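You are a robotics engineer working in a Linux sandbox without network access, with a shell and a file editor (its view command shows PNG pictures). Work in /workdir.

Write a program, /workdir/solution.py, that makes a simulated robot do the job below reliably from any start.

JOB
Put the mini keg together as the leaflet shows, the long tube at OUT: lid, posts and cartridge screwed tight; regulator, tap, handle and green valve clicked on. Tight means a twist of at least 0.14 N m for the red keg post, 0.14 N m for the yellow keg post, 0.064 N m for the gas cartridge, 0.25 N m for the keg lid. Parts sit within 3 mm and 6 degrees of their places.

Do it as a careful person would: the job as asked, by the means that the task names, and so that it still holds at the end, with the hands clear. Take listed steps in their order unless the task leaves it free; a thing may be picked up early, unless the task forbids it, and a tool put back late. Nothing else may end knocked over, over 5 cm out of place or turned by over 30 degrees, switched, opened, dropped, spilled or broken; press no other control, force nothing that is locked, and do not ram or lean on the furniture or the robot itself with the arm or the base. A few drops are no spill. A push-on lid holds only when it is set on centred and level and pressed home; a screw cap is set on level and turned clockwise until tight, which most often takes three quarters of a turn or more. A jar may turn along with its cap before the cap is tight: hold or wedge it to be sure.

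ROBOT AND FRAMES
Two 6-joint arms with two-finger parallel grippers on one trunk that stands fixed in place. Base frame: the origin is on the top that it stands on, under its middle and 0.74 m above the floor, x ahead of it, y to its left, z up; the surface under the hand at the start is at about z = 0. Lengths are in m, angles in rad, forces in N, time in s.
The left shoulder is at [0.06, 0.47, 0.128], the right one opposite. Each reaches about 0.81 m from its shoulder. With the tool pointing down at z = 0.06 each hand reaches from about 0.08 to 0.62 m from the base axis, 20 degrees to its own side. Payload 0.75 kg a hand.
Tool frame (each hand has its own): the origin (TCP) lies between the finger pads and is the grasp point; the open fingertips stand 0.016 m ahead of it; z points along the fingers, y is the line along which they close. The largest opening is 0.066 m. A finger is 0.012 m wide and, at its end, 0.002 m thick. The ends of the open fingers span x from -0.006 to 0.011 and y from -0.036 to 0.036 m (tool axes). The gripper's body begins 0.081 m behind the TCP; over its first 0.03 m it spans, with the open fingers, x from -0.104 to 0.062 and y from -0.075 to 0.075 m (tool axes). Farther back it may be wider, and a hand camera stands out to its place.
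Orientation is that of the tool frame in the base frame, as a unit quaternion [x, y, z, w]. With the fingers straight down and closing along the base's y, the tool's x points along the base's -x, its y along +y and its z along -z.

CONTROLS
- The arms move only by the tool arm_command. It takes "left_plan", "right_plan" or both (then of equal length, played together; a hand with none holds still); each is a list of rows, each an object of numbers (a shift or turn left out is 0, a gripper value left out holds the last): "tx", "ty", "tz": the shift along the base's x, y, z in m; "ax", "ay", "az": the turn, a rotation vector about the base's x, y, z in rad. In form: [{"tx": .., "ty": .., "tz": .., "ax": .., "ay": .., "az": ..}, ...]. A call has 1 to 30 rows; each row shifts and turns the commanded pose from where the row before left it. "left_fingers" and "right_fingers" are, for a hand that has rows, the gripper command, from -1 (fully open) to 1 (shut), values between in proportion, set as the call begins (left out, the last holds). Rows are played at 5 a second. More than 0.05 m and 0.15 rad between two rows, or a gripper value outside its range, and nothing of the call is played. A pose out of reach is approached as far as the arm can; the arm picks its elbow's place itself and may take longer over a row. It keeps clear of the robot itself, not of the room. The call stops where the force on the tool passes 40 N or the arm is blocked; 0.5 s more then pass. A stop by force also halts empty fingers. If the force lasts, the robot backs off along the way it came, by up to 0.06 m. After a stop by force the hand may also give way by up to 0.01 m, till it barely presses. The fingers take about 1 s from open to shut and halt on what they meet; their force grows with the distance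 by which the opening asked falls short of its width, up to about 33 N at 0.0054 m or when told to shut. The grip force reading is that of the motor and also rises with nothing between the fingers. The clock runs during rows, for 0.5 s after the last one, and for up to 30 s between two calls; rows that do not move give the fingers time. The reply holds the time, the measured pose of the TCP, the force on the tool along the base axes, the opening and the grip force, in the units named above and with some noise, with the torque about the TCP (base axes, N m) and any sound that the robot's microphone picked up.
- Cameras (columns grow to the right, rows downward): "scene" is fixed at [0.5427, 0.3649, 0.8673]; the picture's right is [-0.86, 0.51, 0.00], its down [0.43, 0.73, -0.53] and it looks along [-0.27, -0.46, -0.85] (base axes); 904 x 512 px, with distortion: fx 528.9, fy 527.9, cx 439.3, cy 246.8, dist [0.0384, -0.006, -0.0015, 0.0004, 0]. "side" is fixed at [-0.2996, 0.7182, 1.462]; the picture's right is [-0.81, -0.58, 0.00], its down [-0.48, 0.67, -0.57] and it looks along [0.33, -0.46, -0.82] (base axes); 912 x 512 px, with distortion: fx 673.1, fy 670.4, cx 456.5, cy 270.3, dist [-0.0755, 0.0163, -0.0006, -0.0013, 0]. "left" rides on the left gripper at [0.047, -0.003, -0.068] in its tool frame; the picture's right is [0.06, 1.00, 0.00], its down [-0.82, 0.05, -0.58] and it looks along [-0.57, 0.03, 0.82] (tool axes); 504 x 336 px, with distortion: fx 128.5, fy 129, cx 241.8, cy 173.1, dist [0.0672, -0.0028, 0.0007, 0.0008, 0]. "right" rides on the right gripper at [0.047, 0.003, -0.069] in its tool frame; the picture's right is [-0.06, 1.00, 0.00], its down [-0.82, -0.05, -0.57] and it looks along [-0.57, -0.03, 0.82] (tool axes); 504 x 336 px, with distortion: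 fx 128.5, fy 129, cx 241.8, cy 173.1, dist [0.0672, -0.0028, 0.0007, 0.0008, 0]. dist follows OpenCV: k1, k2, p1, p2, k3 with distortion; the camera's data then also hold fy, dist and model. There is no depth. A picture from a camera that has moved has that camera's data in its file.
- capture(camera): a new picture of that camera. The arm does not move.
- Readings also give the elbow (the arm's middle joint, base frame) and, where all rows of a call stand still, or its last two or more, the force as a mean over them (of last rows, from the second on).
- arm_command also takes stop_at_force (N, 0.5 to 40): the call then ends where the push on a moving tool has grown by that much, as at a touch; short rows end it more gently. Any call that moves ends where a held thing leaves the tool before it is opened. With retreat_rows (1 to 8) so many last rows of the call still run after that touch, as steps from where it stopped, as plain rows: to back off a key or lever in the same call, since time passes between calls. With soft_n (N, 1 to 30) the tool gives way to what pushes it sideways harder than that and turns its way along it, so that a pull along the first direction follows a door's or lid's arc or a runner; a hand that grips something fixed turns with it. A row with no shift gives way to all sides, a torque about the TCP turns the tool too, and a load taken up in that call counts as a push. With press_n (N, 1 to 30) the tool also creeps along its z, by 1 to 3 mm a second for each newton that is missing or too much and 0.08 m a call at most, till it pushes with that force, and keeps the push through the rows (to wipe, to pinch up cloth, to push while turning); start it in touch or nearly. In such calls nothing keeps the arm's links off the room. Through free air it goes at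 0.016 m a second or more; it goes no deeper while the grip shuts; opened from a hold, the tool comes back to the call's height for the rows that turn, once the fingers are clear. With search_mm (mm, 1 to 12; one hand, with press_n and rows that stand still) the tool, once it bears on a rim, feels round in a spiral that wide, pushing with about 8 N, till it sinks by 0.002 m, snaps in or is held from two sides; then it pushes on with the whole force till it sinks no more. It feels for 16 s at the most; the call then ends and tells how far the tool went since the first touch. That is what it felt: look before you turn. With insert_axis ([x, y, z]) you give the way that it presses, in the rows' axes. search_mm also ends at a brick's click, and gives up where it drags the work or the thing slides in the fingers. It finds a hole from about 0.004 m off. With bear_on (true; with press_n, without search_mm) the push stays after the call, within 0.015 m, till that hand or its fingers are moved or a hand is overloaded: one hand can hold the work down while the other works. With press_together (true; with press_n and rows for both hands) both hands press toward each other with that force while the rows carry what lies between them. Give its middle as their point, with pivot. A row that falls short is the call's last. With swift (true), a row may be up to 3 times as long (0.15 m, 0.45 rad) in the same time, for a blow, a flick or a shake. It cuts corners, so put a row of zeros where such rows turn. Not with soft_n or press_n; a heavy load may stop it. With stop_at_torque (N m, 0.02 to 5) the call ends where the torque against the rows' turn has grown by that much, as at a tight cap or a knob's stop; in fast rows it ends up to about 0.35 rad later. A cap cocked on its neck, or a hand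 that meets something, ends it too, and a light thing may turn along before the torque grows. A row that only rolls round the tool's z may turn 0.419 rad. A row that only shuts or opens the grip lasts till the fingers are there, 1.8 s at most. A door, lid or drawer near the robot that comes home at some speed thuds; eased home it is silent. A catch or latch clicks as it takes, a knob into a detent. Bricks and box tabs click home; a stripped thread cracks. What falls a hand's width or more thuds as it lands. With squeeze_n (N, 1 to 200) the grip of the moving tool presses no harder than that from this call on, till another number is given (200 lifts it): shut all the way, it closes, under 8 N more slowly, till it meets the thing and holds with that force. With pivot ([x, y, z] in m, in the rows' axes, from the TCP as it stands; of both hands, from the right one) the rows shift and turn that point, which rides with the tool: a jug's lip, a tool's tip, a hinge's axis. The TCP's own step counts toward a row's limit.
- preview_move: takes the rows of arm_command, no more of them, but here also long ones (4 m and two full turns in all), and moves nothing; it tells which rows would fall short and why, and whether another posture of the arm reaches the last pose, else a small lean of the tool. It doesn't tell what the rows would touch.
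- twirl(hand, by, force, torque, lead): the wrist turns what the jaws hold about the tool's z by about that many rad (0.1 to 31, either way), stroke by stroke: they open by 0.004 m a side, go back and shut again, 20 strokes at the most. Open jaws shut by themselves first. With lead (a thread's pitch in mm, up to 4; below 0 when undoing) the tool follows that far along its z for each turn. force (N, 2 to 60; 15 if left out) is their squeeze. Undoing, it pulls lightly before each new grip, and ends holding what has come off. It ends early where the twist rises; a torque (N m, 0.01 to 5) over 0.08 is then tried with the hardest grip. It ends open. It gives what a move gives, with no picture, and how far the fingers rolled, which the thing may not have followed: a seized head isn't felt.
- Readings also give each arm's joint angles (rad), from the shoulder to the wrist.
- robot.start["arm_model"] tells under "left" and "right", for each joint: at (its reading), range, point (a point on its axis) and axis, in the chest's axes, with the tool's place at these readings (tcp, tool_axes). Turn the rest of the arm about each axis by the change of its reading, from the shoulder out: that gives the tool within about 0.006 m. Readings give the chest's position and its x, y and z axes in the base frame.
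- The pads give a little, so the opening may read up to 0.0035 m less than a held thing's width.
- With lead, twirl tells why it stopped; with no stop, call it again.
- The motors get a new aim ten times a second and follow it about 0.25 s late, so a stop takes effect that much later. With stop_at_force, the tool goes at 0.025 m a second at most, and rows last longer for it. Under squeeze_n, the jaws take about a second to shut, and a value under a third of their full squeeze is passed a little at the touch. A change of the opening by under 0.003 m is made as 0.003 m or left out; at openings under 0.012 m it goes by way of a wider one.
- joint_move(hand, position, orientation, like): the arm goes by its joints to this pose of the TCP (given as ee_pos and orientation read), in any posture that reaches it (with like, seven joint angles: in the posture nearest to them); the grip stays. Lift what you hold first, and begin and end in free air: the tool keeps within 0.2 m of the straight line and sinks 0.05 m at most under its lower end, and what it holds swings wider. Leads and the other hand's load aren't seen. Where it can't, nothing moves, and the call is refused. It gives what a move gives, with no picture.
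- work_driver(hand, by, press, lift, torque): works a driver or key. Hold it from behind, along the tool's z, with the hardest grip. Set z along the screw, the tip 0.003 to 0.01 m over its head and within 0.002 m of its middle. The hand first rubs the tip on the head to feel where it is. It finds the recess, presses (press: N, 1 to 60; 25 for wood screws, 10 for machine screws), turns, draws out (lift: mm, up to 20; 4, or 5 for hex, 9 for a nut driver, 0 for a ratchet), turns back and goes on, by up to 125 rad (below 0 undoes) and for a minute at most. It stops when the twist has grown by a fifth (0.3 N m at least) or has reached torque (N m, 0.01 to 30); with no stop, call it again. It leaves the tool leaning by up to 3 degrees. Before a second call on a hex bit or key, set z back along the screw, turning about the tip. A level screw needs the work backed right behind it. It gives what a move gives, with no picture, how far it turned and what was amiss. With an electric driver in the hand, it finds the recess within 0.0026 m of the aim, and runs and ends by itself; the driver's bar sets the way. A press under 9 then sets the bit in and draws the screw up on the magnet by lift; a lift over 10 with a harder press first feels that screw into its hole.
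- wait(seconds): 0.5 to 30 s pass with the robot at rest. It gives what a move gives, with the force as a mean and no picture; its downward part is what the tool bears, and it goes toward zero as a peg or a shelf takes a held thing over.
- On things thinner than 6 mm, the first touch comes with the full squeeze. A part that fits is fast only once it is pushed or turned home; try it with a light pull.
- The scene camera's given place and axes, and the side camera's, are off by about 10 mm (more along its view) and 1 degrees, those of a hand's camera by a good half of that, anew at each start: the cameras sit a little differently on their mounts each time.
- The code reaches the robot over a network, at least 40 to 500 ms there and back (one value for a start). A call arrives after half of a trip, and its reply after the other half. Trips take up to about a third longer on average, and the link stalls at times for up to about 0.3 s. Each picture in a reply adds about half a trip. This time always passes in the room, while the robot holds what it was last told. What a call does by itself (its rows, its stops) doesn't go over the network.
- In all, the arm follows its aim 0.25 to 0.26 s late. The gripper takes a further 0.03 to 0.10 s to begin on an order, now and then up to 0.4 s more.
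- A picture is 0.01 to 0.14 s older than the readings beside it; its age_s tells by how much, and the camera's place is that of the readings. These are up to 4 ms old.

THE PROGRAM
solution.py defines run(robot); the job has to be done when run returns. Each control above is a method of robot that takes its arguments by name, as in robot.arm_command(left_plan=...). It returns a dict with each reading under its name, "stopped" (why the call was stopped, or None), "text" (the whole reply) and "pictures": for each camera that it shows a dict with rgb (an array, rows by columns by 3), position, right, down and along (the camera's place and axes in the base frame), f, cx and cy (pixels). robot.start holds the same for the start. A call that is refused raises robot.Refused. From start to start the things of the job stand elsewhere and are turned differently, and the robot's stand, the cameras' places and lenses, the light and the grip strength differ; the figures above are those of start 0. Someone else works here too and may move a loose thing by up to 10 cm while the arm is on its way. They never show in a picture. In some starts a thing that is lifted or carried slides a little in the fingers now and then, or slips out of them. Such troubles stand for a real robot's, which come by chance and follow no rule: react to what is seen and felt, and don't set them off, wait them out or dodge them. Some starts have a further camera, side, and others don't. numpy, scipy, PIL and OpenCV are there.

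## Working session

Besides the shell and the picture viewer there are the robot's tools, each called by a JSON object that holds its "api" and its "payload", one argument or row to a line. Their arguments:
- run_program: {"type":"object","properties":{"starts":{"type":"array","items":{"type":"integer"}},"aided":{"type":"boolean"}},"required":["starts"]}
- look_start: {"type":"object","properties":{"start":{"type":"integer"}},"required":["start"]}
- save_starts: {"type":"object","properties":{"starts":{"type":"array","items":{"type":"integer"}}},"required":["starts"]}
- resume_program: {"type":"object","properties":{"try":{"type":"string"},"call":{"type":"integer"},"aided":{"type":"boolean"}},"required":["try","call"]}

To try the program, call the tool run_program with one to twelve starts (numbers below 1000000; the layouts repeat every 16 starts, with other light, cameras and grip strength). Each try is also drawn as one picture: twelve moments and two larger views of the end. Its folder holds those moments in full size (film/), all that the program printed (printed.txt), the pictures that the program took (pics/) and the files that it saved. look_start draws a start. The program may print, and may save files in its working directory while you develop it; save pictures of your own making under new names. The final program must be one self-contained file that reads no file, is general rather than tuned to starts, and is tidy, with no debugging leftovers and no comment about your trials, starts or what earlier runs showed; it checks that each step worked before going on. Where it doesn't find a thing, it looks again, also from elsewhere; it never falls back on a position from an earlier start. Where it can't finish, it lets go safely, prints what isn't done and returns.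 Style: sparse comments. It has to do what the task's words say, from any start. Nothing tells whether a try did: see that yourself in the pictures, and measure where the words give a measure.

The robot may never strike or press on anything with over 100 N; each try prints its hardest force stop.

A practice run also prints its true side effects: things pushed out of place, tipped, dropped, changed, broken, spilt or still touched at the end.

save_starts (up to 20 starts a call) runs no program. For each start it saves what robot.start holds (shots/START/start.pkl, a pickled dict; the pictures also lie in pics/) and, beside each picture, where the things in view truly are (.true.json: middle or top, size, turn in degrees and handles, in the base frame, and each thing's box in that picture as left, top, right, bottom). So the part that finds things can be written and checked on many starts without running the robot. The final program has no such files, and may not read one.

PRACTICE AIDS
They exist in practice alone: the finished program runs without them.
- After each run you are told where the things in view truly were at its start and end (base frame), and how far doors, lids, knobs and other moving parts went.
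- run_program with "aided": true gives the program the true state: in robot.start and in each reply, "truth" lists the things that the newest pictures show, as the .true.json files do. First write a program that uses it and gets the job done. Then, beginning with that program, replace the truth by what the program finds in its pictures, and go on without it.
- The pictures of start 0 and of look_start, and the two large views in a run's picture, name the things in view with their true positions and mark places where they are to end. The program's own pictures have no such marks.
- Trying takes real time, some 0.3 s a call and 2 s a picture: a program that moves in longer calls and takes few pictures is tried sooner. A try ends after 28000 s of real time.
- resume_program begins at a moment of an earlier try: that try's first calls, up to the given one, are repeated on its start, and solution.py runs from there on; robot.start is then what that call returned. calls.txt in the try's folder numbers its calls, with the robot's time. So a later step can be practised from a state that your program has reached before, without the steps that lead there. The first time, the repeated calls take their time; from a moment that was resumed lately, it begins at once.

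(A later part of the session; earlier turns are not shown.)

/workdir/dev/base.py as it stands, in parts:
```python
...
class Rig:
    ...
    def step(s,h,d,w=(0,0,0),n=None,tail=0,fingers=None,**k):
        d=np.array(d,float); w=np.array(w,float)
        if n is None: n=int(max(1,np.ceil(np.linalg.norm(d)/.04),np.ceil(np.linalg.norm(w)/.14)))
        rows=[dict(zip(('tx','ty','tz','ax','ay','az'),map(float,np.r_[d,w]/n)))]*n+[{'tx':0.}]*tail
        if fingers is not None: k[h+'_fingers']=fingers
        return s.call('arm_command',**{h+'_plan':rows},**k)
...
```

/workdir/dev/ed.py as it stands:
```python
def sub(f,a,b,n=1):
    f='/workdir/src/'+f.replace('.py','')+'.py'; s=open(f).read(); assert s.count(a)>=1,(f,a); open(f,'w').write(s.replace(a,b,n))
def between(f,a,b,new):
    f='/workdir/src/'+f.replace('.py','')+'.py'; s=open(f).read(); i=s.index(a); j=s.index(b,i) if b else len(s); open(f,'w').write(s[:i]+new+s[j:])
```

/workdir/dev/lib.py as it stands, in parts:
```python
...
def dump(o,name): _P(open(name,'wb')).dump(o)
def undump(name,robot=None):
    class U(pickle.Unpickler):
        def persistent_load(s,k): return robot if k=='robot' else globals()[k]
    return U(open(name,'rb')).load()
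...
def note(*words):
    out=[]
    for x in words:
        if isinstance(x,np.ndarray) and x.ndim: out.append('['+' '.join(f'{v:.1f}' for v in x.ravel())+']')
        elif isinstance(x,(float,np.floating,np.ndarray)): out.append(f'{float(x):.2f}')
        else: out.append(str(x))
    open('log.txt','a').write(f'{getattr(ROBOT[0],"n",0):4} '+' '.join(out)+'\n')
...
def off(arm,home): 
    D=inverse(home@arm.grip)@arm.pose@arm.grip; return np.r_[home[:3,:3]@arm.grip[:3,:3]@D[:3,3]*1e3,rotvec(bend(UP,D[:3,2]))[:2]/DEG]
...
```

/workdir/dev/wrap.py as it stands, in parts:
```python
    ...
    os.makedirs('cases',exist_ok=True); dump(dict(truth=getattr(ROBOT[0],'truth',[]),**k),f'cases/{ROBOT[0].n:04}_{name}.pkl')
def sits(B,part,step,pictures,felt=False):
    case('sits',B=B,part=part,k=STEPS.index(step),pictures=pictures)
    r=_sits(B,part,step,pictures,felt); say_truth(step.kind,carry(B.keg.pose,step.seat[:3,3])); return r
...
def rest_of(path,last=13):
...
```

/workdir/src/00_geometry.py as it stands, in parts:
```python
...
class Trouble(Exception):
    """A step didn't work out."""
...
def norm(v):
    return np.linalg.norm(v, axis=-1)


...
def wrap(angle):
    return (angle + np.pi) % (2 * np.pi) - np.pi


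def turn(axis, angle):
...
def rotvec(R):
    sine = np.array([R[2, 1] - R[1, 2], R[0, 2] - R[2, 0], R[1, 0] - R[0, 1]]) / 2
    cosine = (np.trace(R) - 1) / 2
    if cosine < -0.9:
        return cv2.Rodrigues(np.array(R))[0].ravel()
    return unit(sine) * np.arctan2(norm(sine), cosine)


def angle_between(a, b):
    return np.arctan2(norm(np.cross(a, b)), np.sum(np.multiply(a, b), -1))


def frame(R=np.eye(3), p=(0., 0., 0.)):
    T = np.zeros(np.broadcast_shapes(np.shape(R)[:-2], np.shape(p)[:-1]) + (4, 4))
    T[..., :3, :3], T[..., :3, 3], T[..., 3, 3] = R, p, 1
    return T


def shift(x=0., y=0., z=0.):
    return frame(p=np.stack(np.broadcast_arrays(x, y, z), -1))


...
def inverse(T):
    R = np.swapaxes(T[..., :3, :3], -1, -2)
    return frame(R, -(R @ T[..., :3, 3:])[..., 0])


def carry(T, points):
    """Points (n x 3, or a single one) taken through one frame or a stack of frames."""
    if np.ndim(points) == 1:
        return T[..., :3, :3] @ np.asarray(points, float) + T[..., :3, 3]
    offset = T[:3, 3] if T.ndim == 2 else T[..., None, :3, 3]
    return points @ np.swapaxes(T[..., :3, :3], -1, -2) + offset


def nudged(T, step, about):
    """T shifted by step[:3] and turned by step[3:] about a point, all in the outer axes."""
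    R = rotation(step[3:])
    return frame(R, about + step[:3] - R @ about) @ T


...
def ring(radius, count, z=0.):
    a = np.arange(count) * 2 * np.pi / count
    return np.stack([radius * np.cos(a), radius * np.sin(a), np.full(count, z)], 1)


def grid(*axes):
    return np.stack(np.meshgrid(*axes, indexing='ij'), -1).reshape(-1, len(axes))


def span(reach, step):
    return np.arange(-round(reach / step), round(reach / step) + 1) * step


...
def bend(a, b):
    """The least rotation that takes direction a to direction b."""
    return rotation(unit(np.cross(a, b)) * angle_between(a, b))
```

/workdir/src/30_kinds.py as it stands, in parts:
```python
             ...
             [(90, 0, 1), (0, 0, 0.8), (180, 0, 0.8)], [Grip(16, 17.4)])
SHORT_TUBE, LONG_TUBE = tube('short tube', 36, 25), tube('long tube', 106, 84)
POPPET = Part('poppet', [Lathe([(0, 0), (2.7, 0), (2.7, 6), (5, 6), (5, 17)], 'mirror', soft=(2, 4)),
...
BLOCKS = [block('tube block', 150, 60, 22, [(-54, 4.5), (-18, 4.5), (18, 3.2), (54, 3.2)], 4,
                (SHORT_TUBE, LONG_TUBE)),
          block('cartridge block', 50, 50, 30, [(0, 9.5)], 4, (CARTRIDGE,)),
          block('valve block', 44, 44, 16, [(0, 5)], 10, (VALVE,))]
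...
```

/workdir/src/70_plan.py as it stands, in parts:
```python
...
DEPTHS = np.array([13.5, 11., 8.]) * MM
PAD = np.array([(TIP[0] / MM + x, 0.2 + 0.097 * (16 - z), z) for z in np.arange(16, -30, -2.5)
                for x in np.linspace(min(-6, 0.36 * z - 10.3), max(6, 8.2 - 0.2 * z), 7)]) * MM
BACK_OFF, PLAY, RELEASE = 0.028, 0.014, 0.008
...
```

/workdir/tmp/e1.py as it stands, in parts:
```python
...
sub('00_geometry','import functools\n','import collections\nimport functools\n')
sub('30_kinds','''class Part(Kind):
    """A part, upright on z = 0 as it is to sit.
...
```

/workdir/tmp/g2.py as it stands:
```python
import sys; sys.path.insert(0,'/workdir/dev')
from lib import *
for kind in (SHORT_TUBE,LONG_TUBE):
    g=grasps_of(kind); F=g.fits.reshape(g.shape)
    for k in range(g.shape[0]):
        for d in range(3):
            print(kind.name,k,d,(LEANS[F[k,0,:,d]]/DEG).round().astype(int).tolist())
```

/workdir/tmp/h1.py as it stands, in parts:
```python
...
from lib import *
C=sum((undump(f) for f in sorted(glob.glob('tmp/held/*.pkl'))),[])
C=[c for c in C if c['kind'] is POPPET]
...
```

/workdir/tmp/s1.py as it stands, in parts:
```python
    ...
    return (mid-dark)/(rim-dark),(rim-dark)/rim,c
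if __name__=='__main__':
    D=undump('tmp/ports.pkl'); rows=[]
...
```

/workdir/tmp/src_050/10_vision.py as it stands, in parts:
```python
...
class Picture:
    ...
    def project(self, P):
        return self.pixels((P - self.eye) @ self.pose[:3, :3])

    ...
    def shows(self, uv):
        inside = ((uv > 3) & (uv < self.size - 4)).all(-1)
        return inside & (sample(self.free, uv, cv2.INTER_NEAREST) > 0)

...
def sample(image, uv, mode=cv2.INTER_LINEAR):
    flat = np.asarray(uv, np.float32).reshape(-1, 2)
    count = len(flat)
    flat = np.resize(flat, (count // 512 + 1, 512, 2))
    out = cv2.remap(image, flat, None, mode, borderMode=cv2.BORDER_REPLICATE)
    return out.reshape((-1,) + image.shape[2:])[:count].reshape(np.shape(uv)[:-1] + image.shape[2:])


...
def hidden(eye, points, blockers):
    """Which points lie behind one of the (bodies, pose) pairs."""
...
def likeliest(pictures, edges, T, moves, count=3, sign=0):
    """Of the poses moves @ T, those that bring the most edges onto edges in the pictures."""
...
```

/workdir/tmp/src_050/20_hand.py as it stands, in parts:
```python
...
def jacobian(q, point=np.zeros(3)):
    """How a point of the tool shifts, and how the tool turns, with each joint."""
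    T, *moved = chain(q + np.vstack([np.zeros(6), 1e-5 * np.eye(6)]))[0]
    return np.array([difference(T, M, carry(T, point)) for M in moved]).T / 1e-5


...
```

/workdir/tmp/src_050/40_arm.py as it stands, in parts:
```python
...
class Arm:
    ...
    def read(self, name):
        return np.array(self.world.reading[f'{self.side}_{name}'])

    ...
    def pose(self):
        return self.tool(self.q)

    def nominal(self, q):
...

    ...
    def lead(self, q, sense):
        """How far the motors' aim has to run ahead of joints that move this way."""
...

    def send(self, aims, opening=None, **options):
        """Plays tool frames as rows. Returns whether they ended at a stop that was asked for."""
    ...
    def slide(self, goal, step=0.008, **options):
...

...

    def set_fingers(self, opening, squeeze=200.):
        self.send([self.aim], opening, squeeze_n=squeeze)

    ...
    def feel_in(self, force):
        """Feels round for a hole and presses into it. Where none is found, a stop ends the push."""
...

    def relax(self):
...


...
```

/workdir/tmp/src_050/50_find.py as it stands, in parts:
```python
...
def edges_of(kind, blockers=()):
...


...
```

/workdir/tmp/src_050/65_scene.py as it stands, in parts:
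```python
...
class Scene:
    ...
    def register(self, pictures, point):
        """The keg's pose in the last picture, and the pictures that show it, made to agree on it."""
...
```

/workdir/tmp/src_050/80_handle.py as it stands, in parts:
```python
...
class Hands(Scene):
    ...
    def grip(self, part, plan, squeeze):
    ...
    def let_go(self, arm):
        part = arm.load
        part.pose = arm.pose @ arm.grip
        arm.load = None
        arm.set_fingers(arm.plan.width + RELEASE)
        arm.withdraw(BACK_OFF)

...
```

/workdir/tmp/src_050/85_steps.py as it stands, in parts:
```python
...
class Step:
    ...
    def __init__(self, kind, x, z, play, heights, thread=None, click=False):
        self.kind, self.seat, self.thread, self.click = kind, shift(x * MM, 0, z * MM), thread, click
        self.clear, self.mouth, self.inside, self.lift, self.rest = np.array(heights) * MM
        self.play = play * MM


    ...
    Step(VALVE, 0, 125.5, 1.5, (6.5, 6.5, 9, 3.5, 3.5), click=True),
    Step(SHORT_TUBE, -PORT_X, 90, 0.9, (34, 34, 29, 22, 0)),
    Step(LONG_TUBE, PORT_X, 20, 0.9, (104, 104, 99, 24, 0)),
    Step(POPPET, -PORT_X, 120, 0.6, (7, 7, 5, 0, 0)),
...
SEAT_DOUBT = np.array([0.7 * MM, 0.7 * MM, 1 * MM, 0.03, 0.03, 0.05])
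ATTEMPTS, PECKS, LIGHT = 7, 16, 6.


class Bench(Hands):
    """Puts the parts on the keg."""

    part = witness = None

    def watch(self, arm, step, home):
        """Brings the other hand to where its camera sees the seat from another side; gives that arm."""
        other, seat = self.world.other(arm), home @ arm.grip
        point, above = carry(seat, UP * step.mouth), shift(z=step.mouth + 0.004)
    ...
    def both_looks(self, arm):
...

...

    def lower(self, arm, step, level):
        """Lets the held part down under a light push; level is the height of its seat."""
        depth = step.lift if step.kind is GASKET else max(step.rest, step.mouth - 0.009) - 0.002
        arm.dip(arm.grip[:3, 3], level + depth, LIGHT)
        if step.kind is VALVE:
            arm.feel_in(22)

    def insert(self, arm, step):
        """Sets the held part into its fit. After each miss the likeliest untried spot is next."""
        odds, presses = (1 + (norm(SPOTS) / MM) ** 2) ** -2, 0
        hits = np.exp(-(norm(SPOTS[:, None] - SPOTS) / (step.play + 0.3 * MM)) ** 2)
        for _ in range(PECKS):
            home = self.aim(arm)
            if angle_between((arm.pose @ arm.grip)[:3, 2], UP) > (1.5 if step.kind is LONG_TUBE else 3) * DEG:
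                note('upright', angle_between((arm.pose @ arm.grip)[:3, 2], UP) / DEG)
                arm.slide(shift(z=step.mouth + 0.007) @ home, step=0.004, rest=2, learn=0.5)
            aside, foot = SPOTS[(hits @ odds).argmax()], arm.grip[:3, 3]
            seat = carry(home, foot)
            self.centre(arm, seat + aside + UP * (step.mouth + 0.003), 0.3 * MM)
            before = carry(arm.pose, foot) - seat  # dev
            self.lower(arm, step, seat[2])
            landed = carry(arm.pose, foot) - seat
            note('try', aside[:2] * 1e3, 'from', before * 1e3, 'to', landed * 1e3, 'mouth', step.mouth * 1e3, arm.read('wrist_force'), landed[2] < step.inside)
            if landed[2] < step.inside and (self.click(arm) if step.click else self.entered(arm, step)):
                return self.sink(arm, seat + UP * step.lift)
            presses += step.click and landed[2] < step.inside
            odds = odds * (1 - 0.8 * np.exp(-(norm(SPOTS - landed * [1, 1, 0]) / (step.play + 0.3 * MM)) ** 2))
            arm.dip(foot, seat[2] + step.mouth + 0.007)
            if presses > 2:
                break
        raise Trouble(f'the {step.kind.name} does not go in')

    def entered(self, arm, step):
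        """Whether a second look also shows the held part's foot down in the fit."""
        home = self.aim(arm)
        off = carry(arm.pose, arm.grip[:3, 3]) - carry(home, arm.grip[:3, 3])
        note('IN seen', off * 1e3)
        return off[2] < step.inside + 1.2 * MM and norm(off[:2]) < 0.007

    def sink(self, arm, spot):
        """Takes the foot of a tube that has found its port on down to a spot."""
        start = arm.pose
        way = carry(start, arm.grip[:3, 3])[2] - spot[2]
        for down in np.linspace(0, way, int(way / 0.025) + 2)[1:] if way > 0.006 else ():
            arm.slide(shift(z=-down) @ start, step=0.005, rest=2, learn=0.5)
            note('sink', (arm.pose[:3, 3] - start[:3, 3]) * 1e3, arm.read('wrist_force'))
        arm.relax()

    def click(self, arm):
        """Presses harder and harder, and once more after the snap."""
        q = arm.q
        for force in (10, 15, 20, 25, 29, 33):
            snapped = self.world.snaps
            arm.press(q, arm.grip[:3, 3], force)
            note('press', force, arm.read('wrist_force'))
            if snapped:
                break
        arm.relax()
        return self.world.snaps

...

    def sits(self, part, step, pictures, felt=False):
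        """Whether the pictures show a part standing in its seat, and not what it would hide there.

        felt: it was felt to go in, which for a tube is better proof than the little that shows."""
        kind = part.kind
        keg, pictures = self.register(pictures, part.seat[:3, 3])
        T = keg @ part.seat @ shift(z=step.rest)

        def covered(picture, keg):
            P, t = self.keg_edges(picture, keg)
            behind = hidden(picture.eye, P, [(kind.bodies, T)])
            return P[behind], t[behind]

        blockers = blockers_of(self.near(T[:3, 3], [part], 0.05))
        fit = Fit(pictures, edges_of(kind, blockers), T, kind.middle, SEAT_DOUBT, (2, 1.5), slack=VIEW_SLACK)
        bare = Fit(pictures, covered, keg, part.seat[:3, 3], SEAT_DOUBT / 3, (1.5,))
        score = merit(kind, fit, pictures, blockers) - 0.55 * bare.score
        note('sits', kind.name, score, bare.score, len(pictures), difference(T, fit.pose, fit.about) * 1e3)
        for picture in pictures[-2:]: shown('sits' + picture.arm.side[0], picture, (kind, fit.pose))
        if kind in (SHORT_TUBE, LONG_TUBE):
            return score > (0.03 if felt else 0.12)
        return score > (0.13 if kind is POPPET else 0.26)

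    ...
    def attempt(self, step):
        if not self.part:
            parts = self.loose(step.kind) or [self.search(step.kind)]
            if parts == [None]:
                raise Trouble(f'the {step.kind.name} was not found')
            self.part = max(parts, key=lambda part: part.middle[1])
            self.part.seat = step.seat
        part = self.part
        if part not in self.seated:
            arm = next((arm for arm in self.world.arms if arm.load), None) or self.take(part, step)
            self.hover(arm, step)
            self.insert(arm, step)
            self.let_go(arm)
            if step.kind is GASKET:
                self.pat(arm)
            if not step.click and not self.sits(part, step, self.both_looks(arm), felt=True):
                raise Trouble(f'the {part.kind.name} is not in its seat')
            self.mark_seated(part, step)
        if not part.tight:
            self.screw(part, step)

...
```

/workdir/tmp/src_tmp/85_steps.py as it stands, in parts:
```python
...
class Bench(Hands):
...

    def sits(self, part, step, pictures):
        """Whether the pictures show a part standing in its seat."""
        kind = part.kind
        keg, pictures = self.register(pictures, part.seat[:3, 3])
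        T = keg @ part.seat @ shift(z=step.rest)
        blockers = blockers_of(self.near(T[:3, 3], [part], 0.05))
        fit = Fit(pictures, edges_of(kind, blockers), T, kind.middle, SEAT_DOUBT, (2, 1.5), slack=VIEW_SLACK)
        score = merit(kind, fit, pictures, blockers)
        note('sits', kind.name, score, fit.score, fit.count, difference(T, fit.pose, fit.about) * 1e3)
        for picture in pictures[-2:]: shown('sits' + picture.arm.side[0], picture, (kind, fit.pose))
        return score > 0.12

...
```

View /workdir/tmp/a.png

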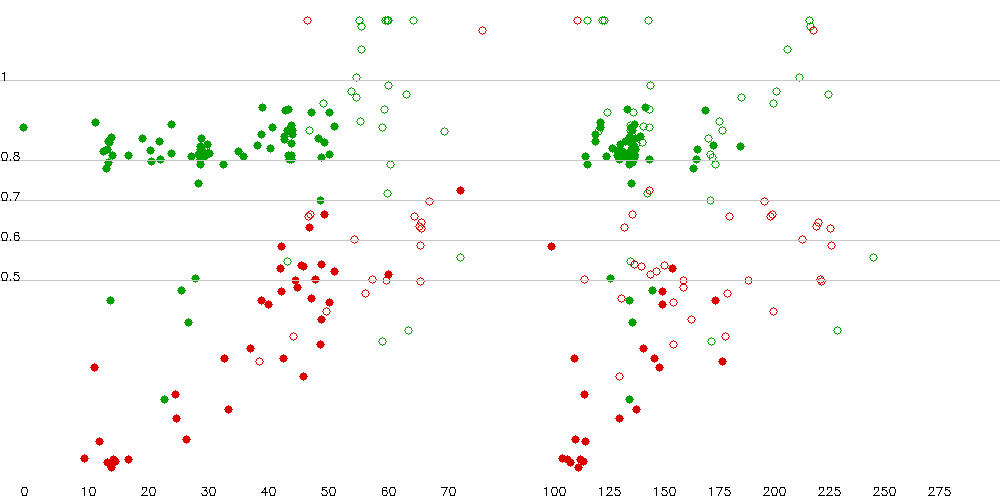

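```bash
cd /workdir && cat > tmp/e2.py <<'EOF'
import sys; sys.path.insert(0,'/workdir/dev')
from ed import *
sub('70_plan','np.arange(16, -30, -2.5)','np.arange(16, -30, -1.6)')
sub('70_plan','max(6, 8.2 - 0.2 * z), 7)]','max(6, 8.2 - 0.2 * z), 9)]')
sub('30_kinds',"SHORT_TUBE, LONG_TUBE = tube(","TUBES = SHORT_TUBE, LONG_TUBE = tube(")
sub('30_kinds',""", 4,
                (SHORT_TUBE, LONG_TUBE)),""",""", 4, TUBES),""")
sub('40_arm','''    def set_fingers(self''','''    def touch(self, point, height, force):
        """As dip, but in small steps, to end at a faint push. The first 3 mm have to be free."""
        q, aim = self.q, self.aim_angles
        lever, free = -jacobian(q, point)[2, 1], None
        aim[1] = q[1] + self.lead(q, 1)[1] + MM / lever
        log = []  # dev
        for _ in range(14):
            aim[1] += 1.2 * MM / lever
            self.send([self.nominal(aim)])
            lag = aim[1] - self.q[1]
            if free is None and (self.q[1] - q[1]) * lever > 0.8 * MM:
                free = lag
            log.append(f'{(carry(self.pose, point)[2] - height) * 1e3:.1f}/{(lag - self.lead(q, 1)[1]) * STIFFNESS[1] / lever:.1f}')  # dev
            if carry(self.pose, point)[2] < height:
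                note('touch', ' '.join(log))
                return False
            if lag > (self.lead(q, 1)[1] + 0.01 if free is None else free + force * lever / STIFFNESS[1]):
                break
        note('touch', ' '.join(log), 'STOP')
        return True

    def set_fingers(self''')
sub('85_steps','(34, 34, 29, 22, 0)','(34, 34, 21.5, 18, 0)')
sub('85_steps','(104, 104, 99, 24, 0)','(104, 104, 91.5, 32, 0)')
sub('85_steps','ATTEMPTS, PECKS, LIGHT = 7, 16, 6.','ATTEMPTS, PECKS, FAINT, LIGHT = 7, 12, 1.8, 6.')
sub('85_steps','''        self.play = play * MM
''','''        self.play, self.slender = play * MM, kind in (*TUBES, POPPET)
''')
between('85_steps','    def lower(self','    def insert(','''    def lower(self, arm, step, level):
        """Lets the held part down under a light push; level is the height of its seat.

        A slender part would swing in the fingers under that push, so it first feels for the rim."""
        foot = arm.grip[:3, 3]
        if step.slender and arm.touch(foot, level + step.mouth - 0.003, FAINT):
            return
        depth = min(max(step.rest, step.mouth - 0.009) - 0.002, step.inside - 0.003)
        arm.dip(foot, level + (step.lift if step.kind is GASKET else depth), LIGHT)
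        if step.kind is VALVE:
            arm.feel_in(22)

''')
sub('85_steps','UP * (step.mouth + 0.003), 0.3 * MM)','UP * (step.mouth + (0.005 if step.slender else 0.003)), 0.3 * MM)')
sub('85_steps','return self.sink(arm, seat + UP * step.lift)','return self.sink(arm, seat[2] + step.lift)')
sub('85_steps','arm.dip(foot, seat[2] + step.mouth + 0.007)','arm.dip(foot, seat[2] + step.mouth + (0.009 if step.slender else 0.007))')
between('85_steps','    def sink(self','    def click(','''    def sink(self, arm, height):
        """Takes a tube that has found its port on down, upright, till its foot is at a height."""
        tube = arm.pose @ arm.grip
        way = tube[2, 3] - height
        if way > 0.006:
            port = carry(tube, UP * (PORT_TOP * MM - tube[2, 3]))
            start = nudged(arm.pose, np.r_[0, 0, 0, rotvec(bend(tube[:3, 2], UP))], port)
            for down in np.linspace(0, way, int(way / 0.02) + 2)[1:]:
                arm.slide(shift(z=-down) @ start, step=0.005, rest=2, learn=0.5)
                note('sink', down * 1e3, (arm.pose[:3, 3] - start[:3, 3]) * 1e3, arm.read('wrist_force'))
                if arm.pose[2, 3] > start[2, 3] - down + 0.007:
                    raise Trouble('the tube sticks')
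        arm.relax()

''')
between('85_steps','    def sits(self','        def covered(','''    def sits(self, part, step, pictures):
        """Whether the pictures show a part standing in its seat, and not what it would hide there."""
        kind = part.kind
        keg, pictures = self.register(pictures, part.seat[:3, 3])
        T = keg @ part.seat @ shift(z=step.rest)
        if kind in TUBES:
            return any(shows_flange(picture, carry(T, UP * (kind.height - MM))) for picture in pictures)

''')
sub('85_steps','''        if kind in (SHORT_TUBE, LONG_TUBE):
            return score > (0.03 if felt else 0.12)
''','')
sub('85_steps','''            if not step.click and not self.sits(part, step, self.both_looks(arm), felt=True):
''','''            if not step.click and not self.sits(part, step, self.both_looks(arm)):
''')
sub('85_steps','''class Bench(Hands):''','''def shows_flange(picture, port):
    """Whether a port's dark bore is narrowed by a tube's bright flange. It takes a near, steep view."""
    way, around = picture.eye - port, port + ring(0.007, 8, 0.002)
    if (norm(way) > 0.19 or angle_between(way, UP) > 51 * DEG or not picture.shows(picture.project(around)).all()
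            or hidden(picture.eye, around, picture.hands).any()):
        return False
    centres, grey = port + grid(span(3, 0.3), span(3, 0.3), [0]) * MM, picture.rgb.mean(2, np.float32)
    dark, lip, flange, rim = (sample(grey, picture.project(centres[:, None] + ring(radius * MM, 16))).mean(1)
                              for radius in (1.2, 2.8, 3.8, 5.6))
    k = (dark + 0.5 * lip - rim).argmin()
    note('flange', (flange[k] - dark[k]) / (rim[k] - dark[k]), dark[k] / rim[k], (centres[k] - port) * 1e3)
    return dark[k] < 0.55 * rim[k] and 0.72 < (flange[k] - dark[k]) / (rim[k] - dark[k]) < 1.02


class Bench(Hands):''')
sub('80_handle','arm.set_fingers(arm.plan.width + RELEASE)','arm.set_fingers(arm.plan.width + (PLAY if part.kind in TUBES else RELEASE))')
s=open('/workdir/dev/wrap.py').read().replace(',felt=False','').replace(',felt)',')'); open('/workdir/dev/wrap.py','w').write(s)
EOF
python tmp/e2.py && python tmp/g2.py | head -12 | cut -c1-200 && cat > tmp/s3.py <<'EOF'
import sys; sys.path.insert(0,'/workdir/dev')
from lib import *
import lib; lib.note=lambda *a:None
D=undump('tmp/ports.pkl'); R={}
for name,p,c,has,n in D:
    p.hands=[]; k=(has,bool(shows_flange(p,c))); R[k]=R.get(k,0)+1
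print(R)
EOF
python tmp/s3.py; sed -n 90,140p dev/lib.py; cat > solution.py <<'EOF'
import sys; sys.path.insert(0,'/workdir/dev')
from wrap import *
run=rest_of('050_start73/state3.pkl',7)
EOF
```

```text
short tube 0 0 [-172, -165, -158, -150, -142, -135, -128, -120, -112, -105, -98, -90, -82, -75, -68, 75, 82, 90, 98, 105, 112, 120, 128, 135, 142, 150, 158, 165, 172, 180]
short tube 0 1 [-172, -165, -158, -150, -142, -135, -128, -120, -112, -105, -98, -90, -82, -75, -68, 82, 90, 98, 105, 112, 120, 128, 135, 142, 150, 158, 165, 172, 180]
short tube 0 2 [-172, -165, -120, -112, -105, -98, -90, -82, -75, 90, 98, 105, 112, 120, 165, 172, 180]
short tube 1 0 [-172, -165, -158, -150, -142, -135, -128, -120, -112, -105, -98, -90, -82, -75, -68, -60, -52, -45, -38, -30, -22, -15, -7, 0, 7, 15, 22, 30, 38, 45, 52, 60, 68, 75, 82, 90, 98, 105, 1
short tube 1 1 [-172, -165, -158, -150, -142, -135, -128, -120, -112, -105, -98, -90, -82, -75, -68, -60, -52, -45, -38, -30, -22, -15, -7, 0, 7, 15, 22, 30, 38, 45, 52, 60, 68, 75, 82, 90, 98, 105, 1
short tube 1 2 [-172, -165, -158, -150, -142, -135, -128, -120, -112, -105, -98, -90, -82, -75, -68, -60, -52, -45, -38, -30, -22, -15, -7, 0, 7, 15, 22, 30, 38, 45, 52, 60, 68, 75, 82, 90, 98, 105, 1
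short tube 2 0 [-172, -165, -158, -150, -142, -135, -128, -120, -112, -105, -98, -90, -82, -75, -68, -60, -52, -45, -38, -30, -22, -15, -7, 0, 7, 15, 22, 30, 38, 45, 52, 60, 68, 75, 82, 90, 98, 105, 1
short tube 2 1 [-172, -165, -158, -150, -142, -135, -128, -120, -112, -105, -98, -90, -82, -75, -68, -60, -52, -45, -38, -30, -22, -15, -7, 0, 7, 15, 22, 30, 38, 45, 52, 60, 68, 75, 82, 90, 98, 105, 1
short tube 2 2 [-172, -165, -158, -150, -142, -135, -128, -120, -112, -105, -98, -90, -82, -75, -68, -60, -52, -45, -38, -30, -22, -15, -7, 0, 7, 15, 22, 30, 38, 45, 52, 60, 68, 75, 82, 90, 98, 105, 1
short tube 3 0 [-172, -165, -158, -150, -142, -135, -128, -120, -112, -105, -98, -90, -82, -75, -68, -60, -52, -45, -38, -30, -22, -15, -7, 0, 7, 15, 22, 30, 38, 45, 52, 60, 68, 75, 82, 90, 98, 105, 1
short tube 3 1 [-172, -165, -158, -150, -142, -135, -128, -120, -112, -105, -98, -90, -82, -75, -68, -60, -52, -45, -38, -30, -22, -15, -7, 0, 7, 15, 22, 30, 38, 45, 52, 60, 68, 75, 82, 90, 98, 105, 1
short tube 3 2 [-172, -165, -158, -150, -142, -135, -128, -120, -112, -105, -98, -90, -82, -75, -68, -60, -52, -45, -38, -30, -22, -15, -7, 0, 7, 15, 22, 30, 38, 45, 52, 60, 68, 75, 82, 90, 98, 105, 1
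{(False, False): 54, (True, False): 32, (True, True): 61}

# ---- debugging hooks
SHOWN=[0]; ROBOT=[None]
def note(*words):
    out=[]
    for x in words:
        if isinstance(x,np.ndarray) and x.ndim: out.append('['+' '.join(f'{v:.1f}' for v in x.ravel())+']')
        elif isinstance(x,(float,np.floating,np.ndarray)): out.append(f'{float(x):.2f}')
        else: out.append(str(x))
    open('log.txt','a').write(f'{getattr(ROBOT[0],"n",0):4} '+' '.join(out)+'\n')
def shown(name,picture,*fits):
    os.makedirs('my',exist_ok=True); SHOWN[0]+=1
    uvs=[picture.project(edge_points(picture,k.bodies,T,spacing=4)[0]) for k,T in fits]
    k,T=fits[0]; u=picture.project(carry(T,k.skin if hasattr(k,'skin') else KEG.bodies[0].corners())); lo,hi=u.min(0),u.max(0); r=max((hi-lo).max()/2+14,32); c=(lo+hi)/2; box=np.r_[c-r,c+r]
    n=getattr(ROBOT[0],"n",0)
    im=np.hstack([draw(picture,(),300,box,f'{n} {name}'),draw(picture,uvs,300,box)])
    cv2.imwrite(f'my/{n:04}_{name}.png',im[...,::-1])
def truth_of(kind,near=None):
    tr=[t for t in getattr(ROBOT[0],'truth',[]) if NAMES.get(t['name']) is kind or (kind is KEG and t['name']=='mini keg')]
    if near is not None: tr.sort(key=lambda t:norm(near-t['centre']))
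    return tr[0] if tr else None
def say_truth(kind,near=None):
    t=truth_of(kind,near); k=truth_of(KEG)
    if t and k:
        rel=turn(Z,-k['yaw']*DEG)@(np.array(t['centre'])-[*k['centre'][:2],0])
        note('TRUTH',kind.name,rel*1e3,'yaw',t['yaw'],'tilt',t['tilt'],'keg',np.array(k['centre'])*1e3,k['yaw'],k['tilt'],{a:b for a,b in t.items() if a not in('name','centre','size','yaw','tilt','box','foot_top_z')} or '')
    else: note('TRUTH none',kind.name,t)
Solid.bore=-1.
def guarded(f):
    def run(robot):
        robot=ROBOT[0]=Tape(robot)
        try: f(robot)
        except Exception as e:
            import traceback; note(traceback.format_exc()[-900:]); print('EXC',repr(e)[:150])
    return run
def resumed(robot,path):
    S=undump(path,robot); w=S['w']; w.reading=robot.start; w.robot=robot; robot.n=S['n']; return S
def said(w): return [l for l in w.reading['text'].split('\n') if not l.startswith(('left','right','clock','chest'))]
def true_pose(p):
    t=truth_of(p.kind,p.middle); return frame(p=np.r_[np.array(t['centre'])[:2]-p.middle[:2],0])@p.pose
def best_plan(w,keg,p,seat,lift=0,rise=0.02,arms=None):
    low=carry(p.pose,p.kind.skin)[:,2].min(); p.pose=shift(z=-low+(.004 if any(len(t.kind.holes) and t.distance(p.pose[:3,3]+UP*.005)<0 for t in w.things) else 0))@p.pose
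    yc=np.where(HEADINGS==0,0,0 if p.kind.round else 3.)
    plan=min([Plan(a,pick_costs(a,p),place_costs(a,p.kind,keg.pose@seat@shift(z=lift),rise,[p]),p.kind,yc) for a in arms or w.arms],key=lambda p:p.cost)
    note('====',p.kind.name,plan.arm.side,'cost',plan.cost,'lean',plan.lean/DEG,'depth',plan.depth*1e3,'at',plan.point*1e3,'yaw',plan.yaw/DEG,'low',low*1e3)
    assert np.isfinite(plan.cost); return plan
def fetch(B,p,plan,seat,height):
    arm=plan.arm; park(B.world.other(arm))
    for k in range(4):
        try:
            B.pick(p,plan); return B.hover(plan,seat,height)
```

{"api": "resume_program", "payload": {
  "try": "050_start73",
  "call": 353,
  "aided": true
}}

```text
start 73: the program ran to its end; ended at 1085 s after 255 calls; force stops 0; side effects: none; picture: runs/051_start73/film.png
truly, at the start (base frame, m): mini keg middle [0.346, -0.119, 0.063], turned -94.0 degrees; short dip tube middle [0.581, 0.184, 0.018], turned -46.0 degrees; long dip tube middle [0.407, 0.16, 0.057], turned -83.0 degrees; poppet valve middle [0.465, 0.015, 0.013], turned 80.0 degrees; poppet valve middle [0.489, 0.092, 0.013], turned 123.0 degrees; lid gasket middle [0.187, -0.392, 0.003], turned -43.0 degrees; keg lid middle [0.357, -0.401, 0.007], turned 29.0 degrees; relief valve middle [0.172, -0.233, 0.009], turned 41.0 degrees; red keg post middle [0.333, 0.022, 0.013], turned -84.0 degrees; yellow keg post middle [0.128, -0.176, 0.013], turned -39.0 degrees; gas regulator middle [0.186, -0.081, 0.014], turned -7.0 degrees; tap coupler middle [0.455, -0.466, 0.01], turned -3.0 degrees; tap handle middle [0.496, -0.144, 0.011], turned -32.0 degrees; gas cartridge middle [0.115, 0.087, 0.009], turned -164.0 degrees; pear brew jar middle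 [0.482, 0.532, 0.061], turned -90.0 degrees; white plug middle [0.399, 0.431, 0.006], turned -180.0 degrees
truly, at the end (base frame, m): mini keg middle [0.345, -0.119, 0.063], turned -93.0 degrees; short dip tube middle [0.349, -0.062, 0.108], turned -106.0 degrees; long dip tube middle [0.341, -0.177, 0.073], turned -3.0 degrees; poppet valve middle [0.341, -0.177, 0.132], turned 47.0 degrees; poppet valve middle [0.349, -0.062, 0.132], turned 43.0 degrees; lid gasket middle [0.345, -0.12, 0.115], turned -136.0 degrees; keg lid middle [0.345, -0.119, 0.125], turned 68.0 degrees; relief valve middle [0.345, -0.119, 0.136], turned -47.0 degrees; red keg post middle [0.333, 0.022, 0.013], turned -84.0 degrees; yellow keg post middle [0.128, -0.176, 0.013], turned -39.0 degrees; gas regulator middle [0.186, -0.081, 0.014], turned -7.0 degrees; tap coupler middle [0.455, -0.466, 0.01], turned -3.0 degrees; tap handle middle [0.496, -0.144, 0.011], turned -32.0 degrees; gas cartridge middle [0.115, 0.087, 0.009], turned -164.0 degrees; white plug middle [0.359, 0.431, 0.006], turned -180.0 degrees; pear brew jar middle [0.482, 0.532, 0.061], turned -90.0 degrees
```

```bash
cd /workdir && grep -v -E '^ *[0-9]+ (keg|fit) ' runs/051_start73/log.txt | cut -c1-210
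```

```text
 353 ==== short tube left cost 1.33 lean 37.50 depth -3.00 at [0.0 0.0 35.0] yaw 30.00
 366 shut 8.40 12.00 33.00
 368 load 1 0.57 [-0.3 -0.0 0.2 -0.3 -8.8 0.3] slid 0.65 [-2.4 -0.0 -0.2 -0.2 100.2 2.8] 8.40
 371 load 1 0.35 [-0.4 0.0 0.1 -1.2 -3.6 0.9] slid 0.45 [-3.6 0.1 0.7 1.4 153.0 10.4] 8.40
 373 load 1 0.42 [-0.2 -0.0 -0.4 -0.8 1.5 0.6] slid 0.48 [-1.5 0.1 -4.6 0.1 112.1 14.5] 8.40
 387 touch 6.8/0.6 5.9/0.5 5.2/0.8 0.2/-1.4 0.2/-0.8 0.4/-0.0 0.1/0.4 -3.5/-0.9
 389 try [0.0 0.0] from [0.2 -0.0 38.7] to [0.4 -0.8 16.7] mouth 34.00 [-1.9 5.7 0.8] True
 390 load 1 0.24 [0.1 0.0 0.0 -0.3 -0.3 0.2] slid 0.43 [-1.7 0.0 -0.4 2.1 242.6 3.7] 8.40
 390 SLID 2.77
 390 IN seen [-3.4 5.5 19.0]
 394 TRUTH short tube [-58.1 1.0 108.0] yaw -109.00 tilt 0 keg [345.0 -119.0 63.0] -93.00 0 
 394 TROUBLE the short tube is not in its seat
 408 flange 0.79 0.08 [0.6 3.0 0.0]
 408 TRUTH short tube [-58.1 1.0 108.0] yaw -109.00 tilt 0 keg [345.0 -119.0 63.0] -93.00 0 
 408 SAVED 4 t 804.70
 408 ==== long tube right cost 2.68 lean -52.50 depth 8.00 at [0.0 -0.0 84.0] yaw 180.00
 418 shut 6.60 7.60 33.00
 420 load 1 0.66 [-0.6 -0.1 0.1 2.0 -2.5 2.7] slid 0.80 [-1.3 -0.0 -0.3 -0.6 -46.5 -3.2] 6.60
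 422 watch 5.09 [-99.4 57.4 96.6] 60.43
 426 load 2 0.39 [-0.2 -0.1 -0.2 6.6 17.6 5.9] slid 0.44 [1.2 0.1 0.5 6.0 99.5 0.4] 6.60
 429 load 2 0.58 [-0.5 0.0 -1.0 -2.9 -15.8 -5.1] slid 0.59 [-0.4 -0.0 -1.3 -2.9 -14.1 -5.1] 6.60
 429 upright 2.00
 441 touch 6.4/1.9 5.6/1.7 3.5/0.3 3.2/1.8 3.2/3.9 STOP
 441 try [0.0 0.0] from [1.1 0.9 108.0] to [1.1 1.7 104.2] mouth 104.00 [-1.9 -1.4 3.5] False
 444 load 2 0.54 [-0.1 -0.2 -0.9 4.1 9.2 4.0] slid 0.55 [-0.1 -0.2 -1.1 5.0 10.1 4.7] 6.60
 444 upright 1.62
 457 touch 5.1/-0.5 4.8/0.4 2.5/-1.8 2.0/-1.1 2.2/1.4 STOP
 457 try [0.0 0.0] from [0.5 0.5 108.6] to [-0.2 0.7 103.2] mouth 104.00 [-2.4 -0.3 0.8] False
 460 load 2 0.60 [-0.3 -0.2 -0.4 4.6 8.4 5.0] slid 0.62 [0.7 -0.2 -2.7 3.6 13.7 3.6] 6.60
 473 touch 6.3/-0.0 5.6/1.1 4.4/1.4 2.4/-0.2 2.2/1.7 1.7/3.0 STOP
 473 try [0.0 -0.2] from [0.1 -0.3 109.8] to [-0.3 -1.2 102.7] mouth 104.00 [-1.3 0.2 1.9] False
 476 load 2 0.58 [0.2 -0.2 -2.1 2.5 4.8 2.7] slid 0.61 [-0.1 -0.0 -3.1 -2.1 -34.0 -7.2] 6.60
 489 touch 6.3/3.3 4.1/1.9 3.6/3.1 0.7/-0.4 0.6/1.6 0.5/3.7 -1.8/1.4
 493 try [0.2 0.0] from [-0.1 -0.1 108.0] to [-1.1 -1.3 88.1] mouth 104.00 [-0.5 -0.9 1.7] True
 495 load 2 0.44 [-0.3 0.0 1.3 2.5 49.7 1.3] slid 0.48 [-0.0 -0.0 2.5 6.6 94.3 1.0] 6.60
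 495 IN seen [-5.2 1.5 87.4]
 496 sink 17.92 [0.1 -0.0 -16.5] [7.1 2.2 0.9]
 497 sink 35.84 [0.6 -0.6 -37.5] [0.5 0.0 1.2]
 498 sink 53.76 [1.3 -0.9 -51.9] [2.7 0.1 2.1]
 503 flange 0.87 0.36 [2.7 -1.2 0.0]
 503 TRUTH long tube [58.1 0.0 73.0] yaw -2.00 tilt 0 keg [345.0 -119.0 63.0] -93.00 0 
 503 SAVED 5 t 932.70
 503 ==== poppet left cost 1.07 lean 37.50 depth 13.50 at [-0.0 0.0 15.0] yaw 15.00
 515 shut 9.00 10.00 32.90
 517 load 1 0.32 [0.3 0.0 0.3 -0.3 0.5 0.3] slid 0.33 [-0.2 0.0 1.3 -1.0 33.2 1.3] 9.00
 518 watch 5.28 [57.3 -48.0 130.0] 83.71
 521 load 2 0.50 [0.7 -0.0 -0.1 2.2 23.8 -3.0] slid 0.50 [0.7 -0.0 -0.1 1.9 35.2 -3.1] 9.00
 524 load 2 0.48 [0.3 -0.0 0.1 0.5 -9.1 -0.3] slid 0.48 [0.2 0.0 0.2 1.1 -24.2 -0.5] 9.00
 533 touch 5.1/-0.4 4.2/-0.3 3.5/-0.2 0.7/-1.5 0.2/-1.0 -0.6/-0.9
 536 try [0.0 0.0] from [-0.0 0.0 12.3] to [1.2 -0.9 1.5] mouth 7.00 [-4.7 9.5 7.5] True
 538 load 2 0.37 [1.5 -0.0 -0.2 -1.0 14.6 1.5] slid 0.51 [0.6 -0.0 2.1 1.2 243.0 2.8] 9.00
 538 IN seen [0.2 0.2 1.2]
 543 sits poppet 0.22 0.14 2 [-0.2 -0.2 0.1 -7.7 -0.8 -0.1]
 543 TRUTH poppet [-57.1 1.0 132.0] yaw 43.00 tilt 0 keg [345.0 -119.0 63.0] -93.00 0 
 543 SAVED 6 t 993.30
 543 ==== poppet right cost 2.18 lean 22.50 depth 11.00 at [-0.0 0.0 15.0] yaw 60.00
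 556 shut 9.00 10.00 33.00
 558 load 1 0.37 [-0.3 -0.0 0.0 -0.2 -2.8 0.1] slid 0.50 [-1.5 -0.0 1.3 -0.4 -44.7 -0.1] 9.00
 559 watch 4.24 [77.9 134.9 90.3] 103.06
 562 load 2 0.23 [-0.9 -0.0 0.4 0.1 -29.7 -0.1] slid 0.19 [-2.1 0.0 -1.7 -0.3 104.2 -0.7] 9.00
 565 load 2 0.31 [0.8 0.1 -0.8 0.0 19.9 -0.0] slid 0.37 [3.0 -0.1 0.5 0.9 110.0 -5.4] 9.00
 575 touch 6.3/2.1 5.9/3.3 5.8/3.7 5.8/5.4 STOP
 575 try [0.0 0.0] from [-0.1 0.6 11.1] to [0.5 1.2 9.8] mouth 7.00 [-2.6 -3.3 4.2] False
 578 load 2 0.37 [-0.9 0.0 0.4 0.1 -30.9 -0.1] slid 0.28 [4.1 -0.2 0.2 -0.4 167.1 -6.4] 9.00
 594 touch 7.2/1.7 3.9/-1.2 3.8/0.4 3.5/1.7 0.8/-0.4 0.4/0.6 0.2/2.3 -1.7/1.1
 595 try [0.0 0.0] from [-0.2 -0.5 12.3] to [-0.1 -0.8 2.3] mouth 7.00 [-2.7 -3.4 8.0] True
 597 load 2 0.39 [-0.2 0.0 0.2 -0.0 8.1 0.0] slid 0.36 [7.7 -0.0 6.3 -1.0 -25.7 0.1] 9.00
 597 IN seen [-1.1 -1.3 2.6]
 602 sits poppet 0.22 0.22 2 [-0.1 0.0 0.2 -4.1 3.6 -0.2]
 602 TRUTH poppet [58.1 -1.0 132.0] yaw 47.00 tilt 0 keg [345.0 -119.0 63.0] -93.00 0 
 602 SAVED 7 t 1072.20
```

```bash
cd /workdir && cat > tmp/e3.py <<'EOF'
import sys; sys.path.insert(0,'/workdir/dev')
from ed import *
between('40_arm','    def touch(self','    def set_fingers(self','''    def touch(self, point, free, height):
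        """Takes a point of the tool down to a height in small steps; whether it met something below free.

        A touch shows in how far the shoulder lags behind its aim, taken as a force at the point."""
        q, aim = self.q, self.aim_angles
        lever, edge = -jacobian(q, point)[2, 1], self.lead(q, 1)[1]
        aim[1], lags = q[1] + edge + MM / lever, [0.8]
        log = []  # dev
        while True:
            aim[1] += 1.1 * MM / lever
            self.send([self.nominal(aim)])
            lag, reached = (aim[1] - self.q[1] - edge) * STIFFNESS[1] / lever, carry(self.pose, point)[2]
            log.append(f'{(reached - height) * 1e3:.1f}/{lag:.1f}')  # dev
            if reached > free:
                lags.append(lag)
            if reached < height or lag > (9 if reached > free else np.mean(lags) + 3):
                note('touch', ' '.join(log), reached >= height)
                return reached >= height

''')
sub('85_steps','arm.touch(foot, level + step.mouth - 0.003, FAINT)','arm.touch(foot, level + step.mouth + 0.002, level + step.mouth - 0.003)')
sub('85_steps','ATTEMPTS, PECKS, FAINT, LIGHT = 7, 12, 1.8, 6.','ATTEMPTS, PECKS, LIGHT = 7, 12, 6.')
sub('85_steps','grid(span(3, 0.3), span(3, 0.3), [0])','grid(span(3.9, 0.3), span(3.9, 0.3), [0])')
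sub('85_steps','norm(off[:2]) < 0.007','norm(off[:2]) < (0.01 if step.kind in TUBES else 0.007)')
EOF
python tmp/e3.py; python tmp/s3.py; python tmp/h0.py 051; ls tmp/held; cat > tmp/h2.py <<'EOF'
import sys; sys.path.insert(0,'/workdir/dev')
from lib import *
import lib; lib.note=lambda *a:None
from multiprocessing import Pool
def both_fits(c):
    pictures,tool,kind=c['P'],c['tool'],c['kind']; both=len(pictures)>1
    T,about=tool@c['grip'],carry(c['grip'],c['point'])
    edges=edges_of(kind,[(k.bodies,p) for k,p in c['near']]); axes=T[:3,:3]@c['axes']
    doubt=np.sqrt(HELD_DOUBT*SLID_DOUBT) if both else HELD_DOUBT
    fit=Fit(pictures,edges,T,c['point'],doubt,(2.5,2,1.5),axes,(0.1*MM,0.001))
    x,z,tilt=grid(span(9,1.5)*MM,span(9,1.5)*MM,span(24,3)*DEG).T
    moves=tool@shift(x,0,z)@frame(turn(Y,tilt),about)@frame(p=-about)@inverse(tool)
    slid=max((Fit(pictures,edges,T,c['point'],SLID_DOUBT,(2,1.5,1.5),axes,start=s) for s in likeliest(pictures,edges,T,moves)),key=lambda f:f.score)
    return fit,slid
def one(f):
    out=[]
    for c in undump(f):
        if c['true'] is None: continue
        kind=c['kind']; fit,slid=both_fits(c)
        way=norm(carry(slid.pose,kind.skin)-carry(fit.pose,kind.skin)).mean()/MM
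        r=dict(name=c['name'],kind=kind.name,way=way,s=(fit.score,slid.score),tilt=c['tilt'],
               err=[(carry(F.pose,kind.middle)-c['true'])*1e3 for F in (fit,slid)],t=[angle_between(F.pose[:3,2],UP)/DEG for F in (fit,slid)])
        out.append(r)
    return out
if __name__=='__main__':
    with Pool(2) as p: R=sum(p.map(one,sorted(glob.glob('tmp/held/*.pkl'))),[])
    pickle.dump(R,open('tmp/h2.pkl','wb')); print(len(R))
EOF
time python tmp/h2.py
```

```text
{(False, False): 54, (True, False): 31, (True, True): 62}
runs/051_start73/cases 20
048_start64.pkl
048_start65.pkl
048_start66.pkl
048_start67.pkl
048_start68.pkl
048_start69.pkl
050_start71.pkl
050_start72.pkl
050_start73.pkl
050_start74.pkl
050_start75.pkl
051_start73.pkl
562
real	0m52.988s
user	1m34.933s
sys	0m4.180s
```

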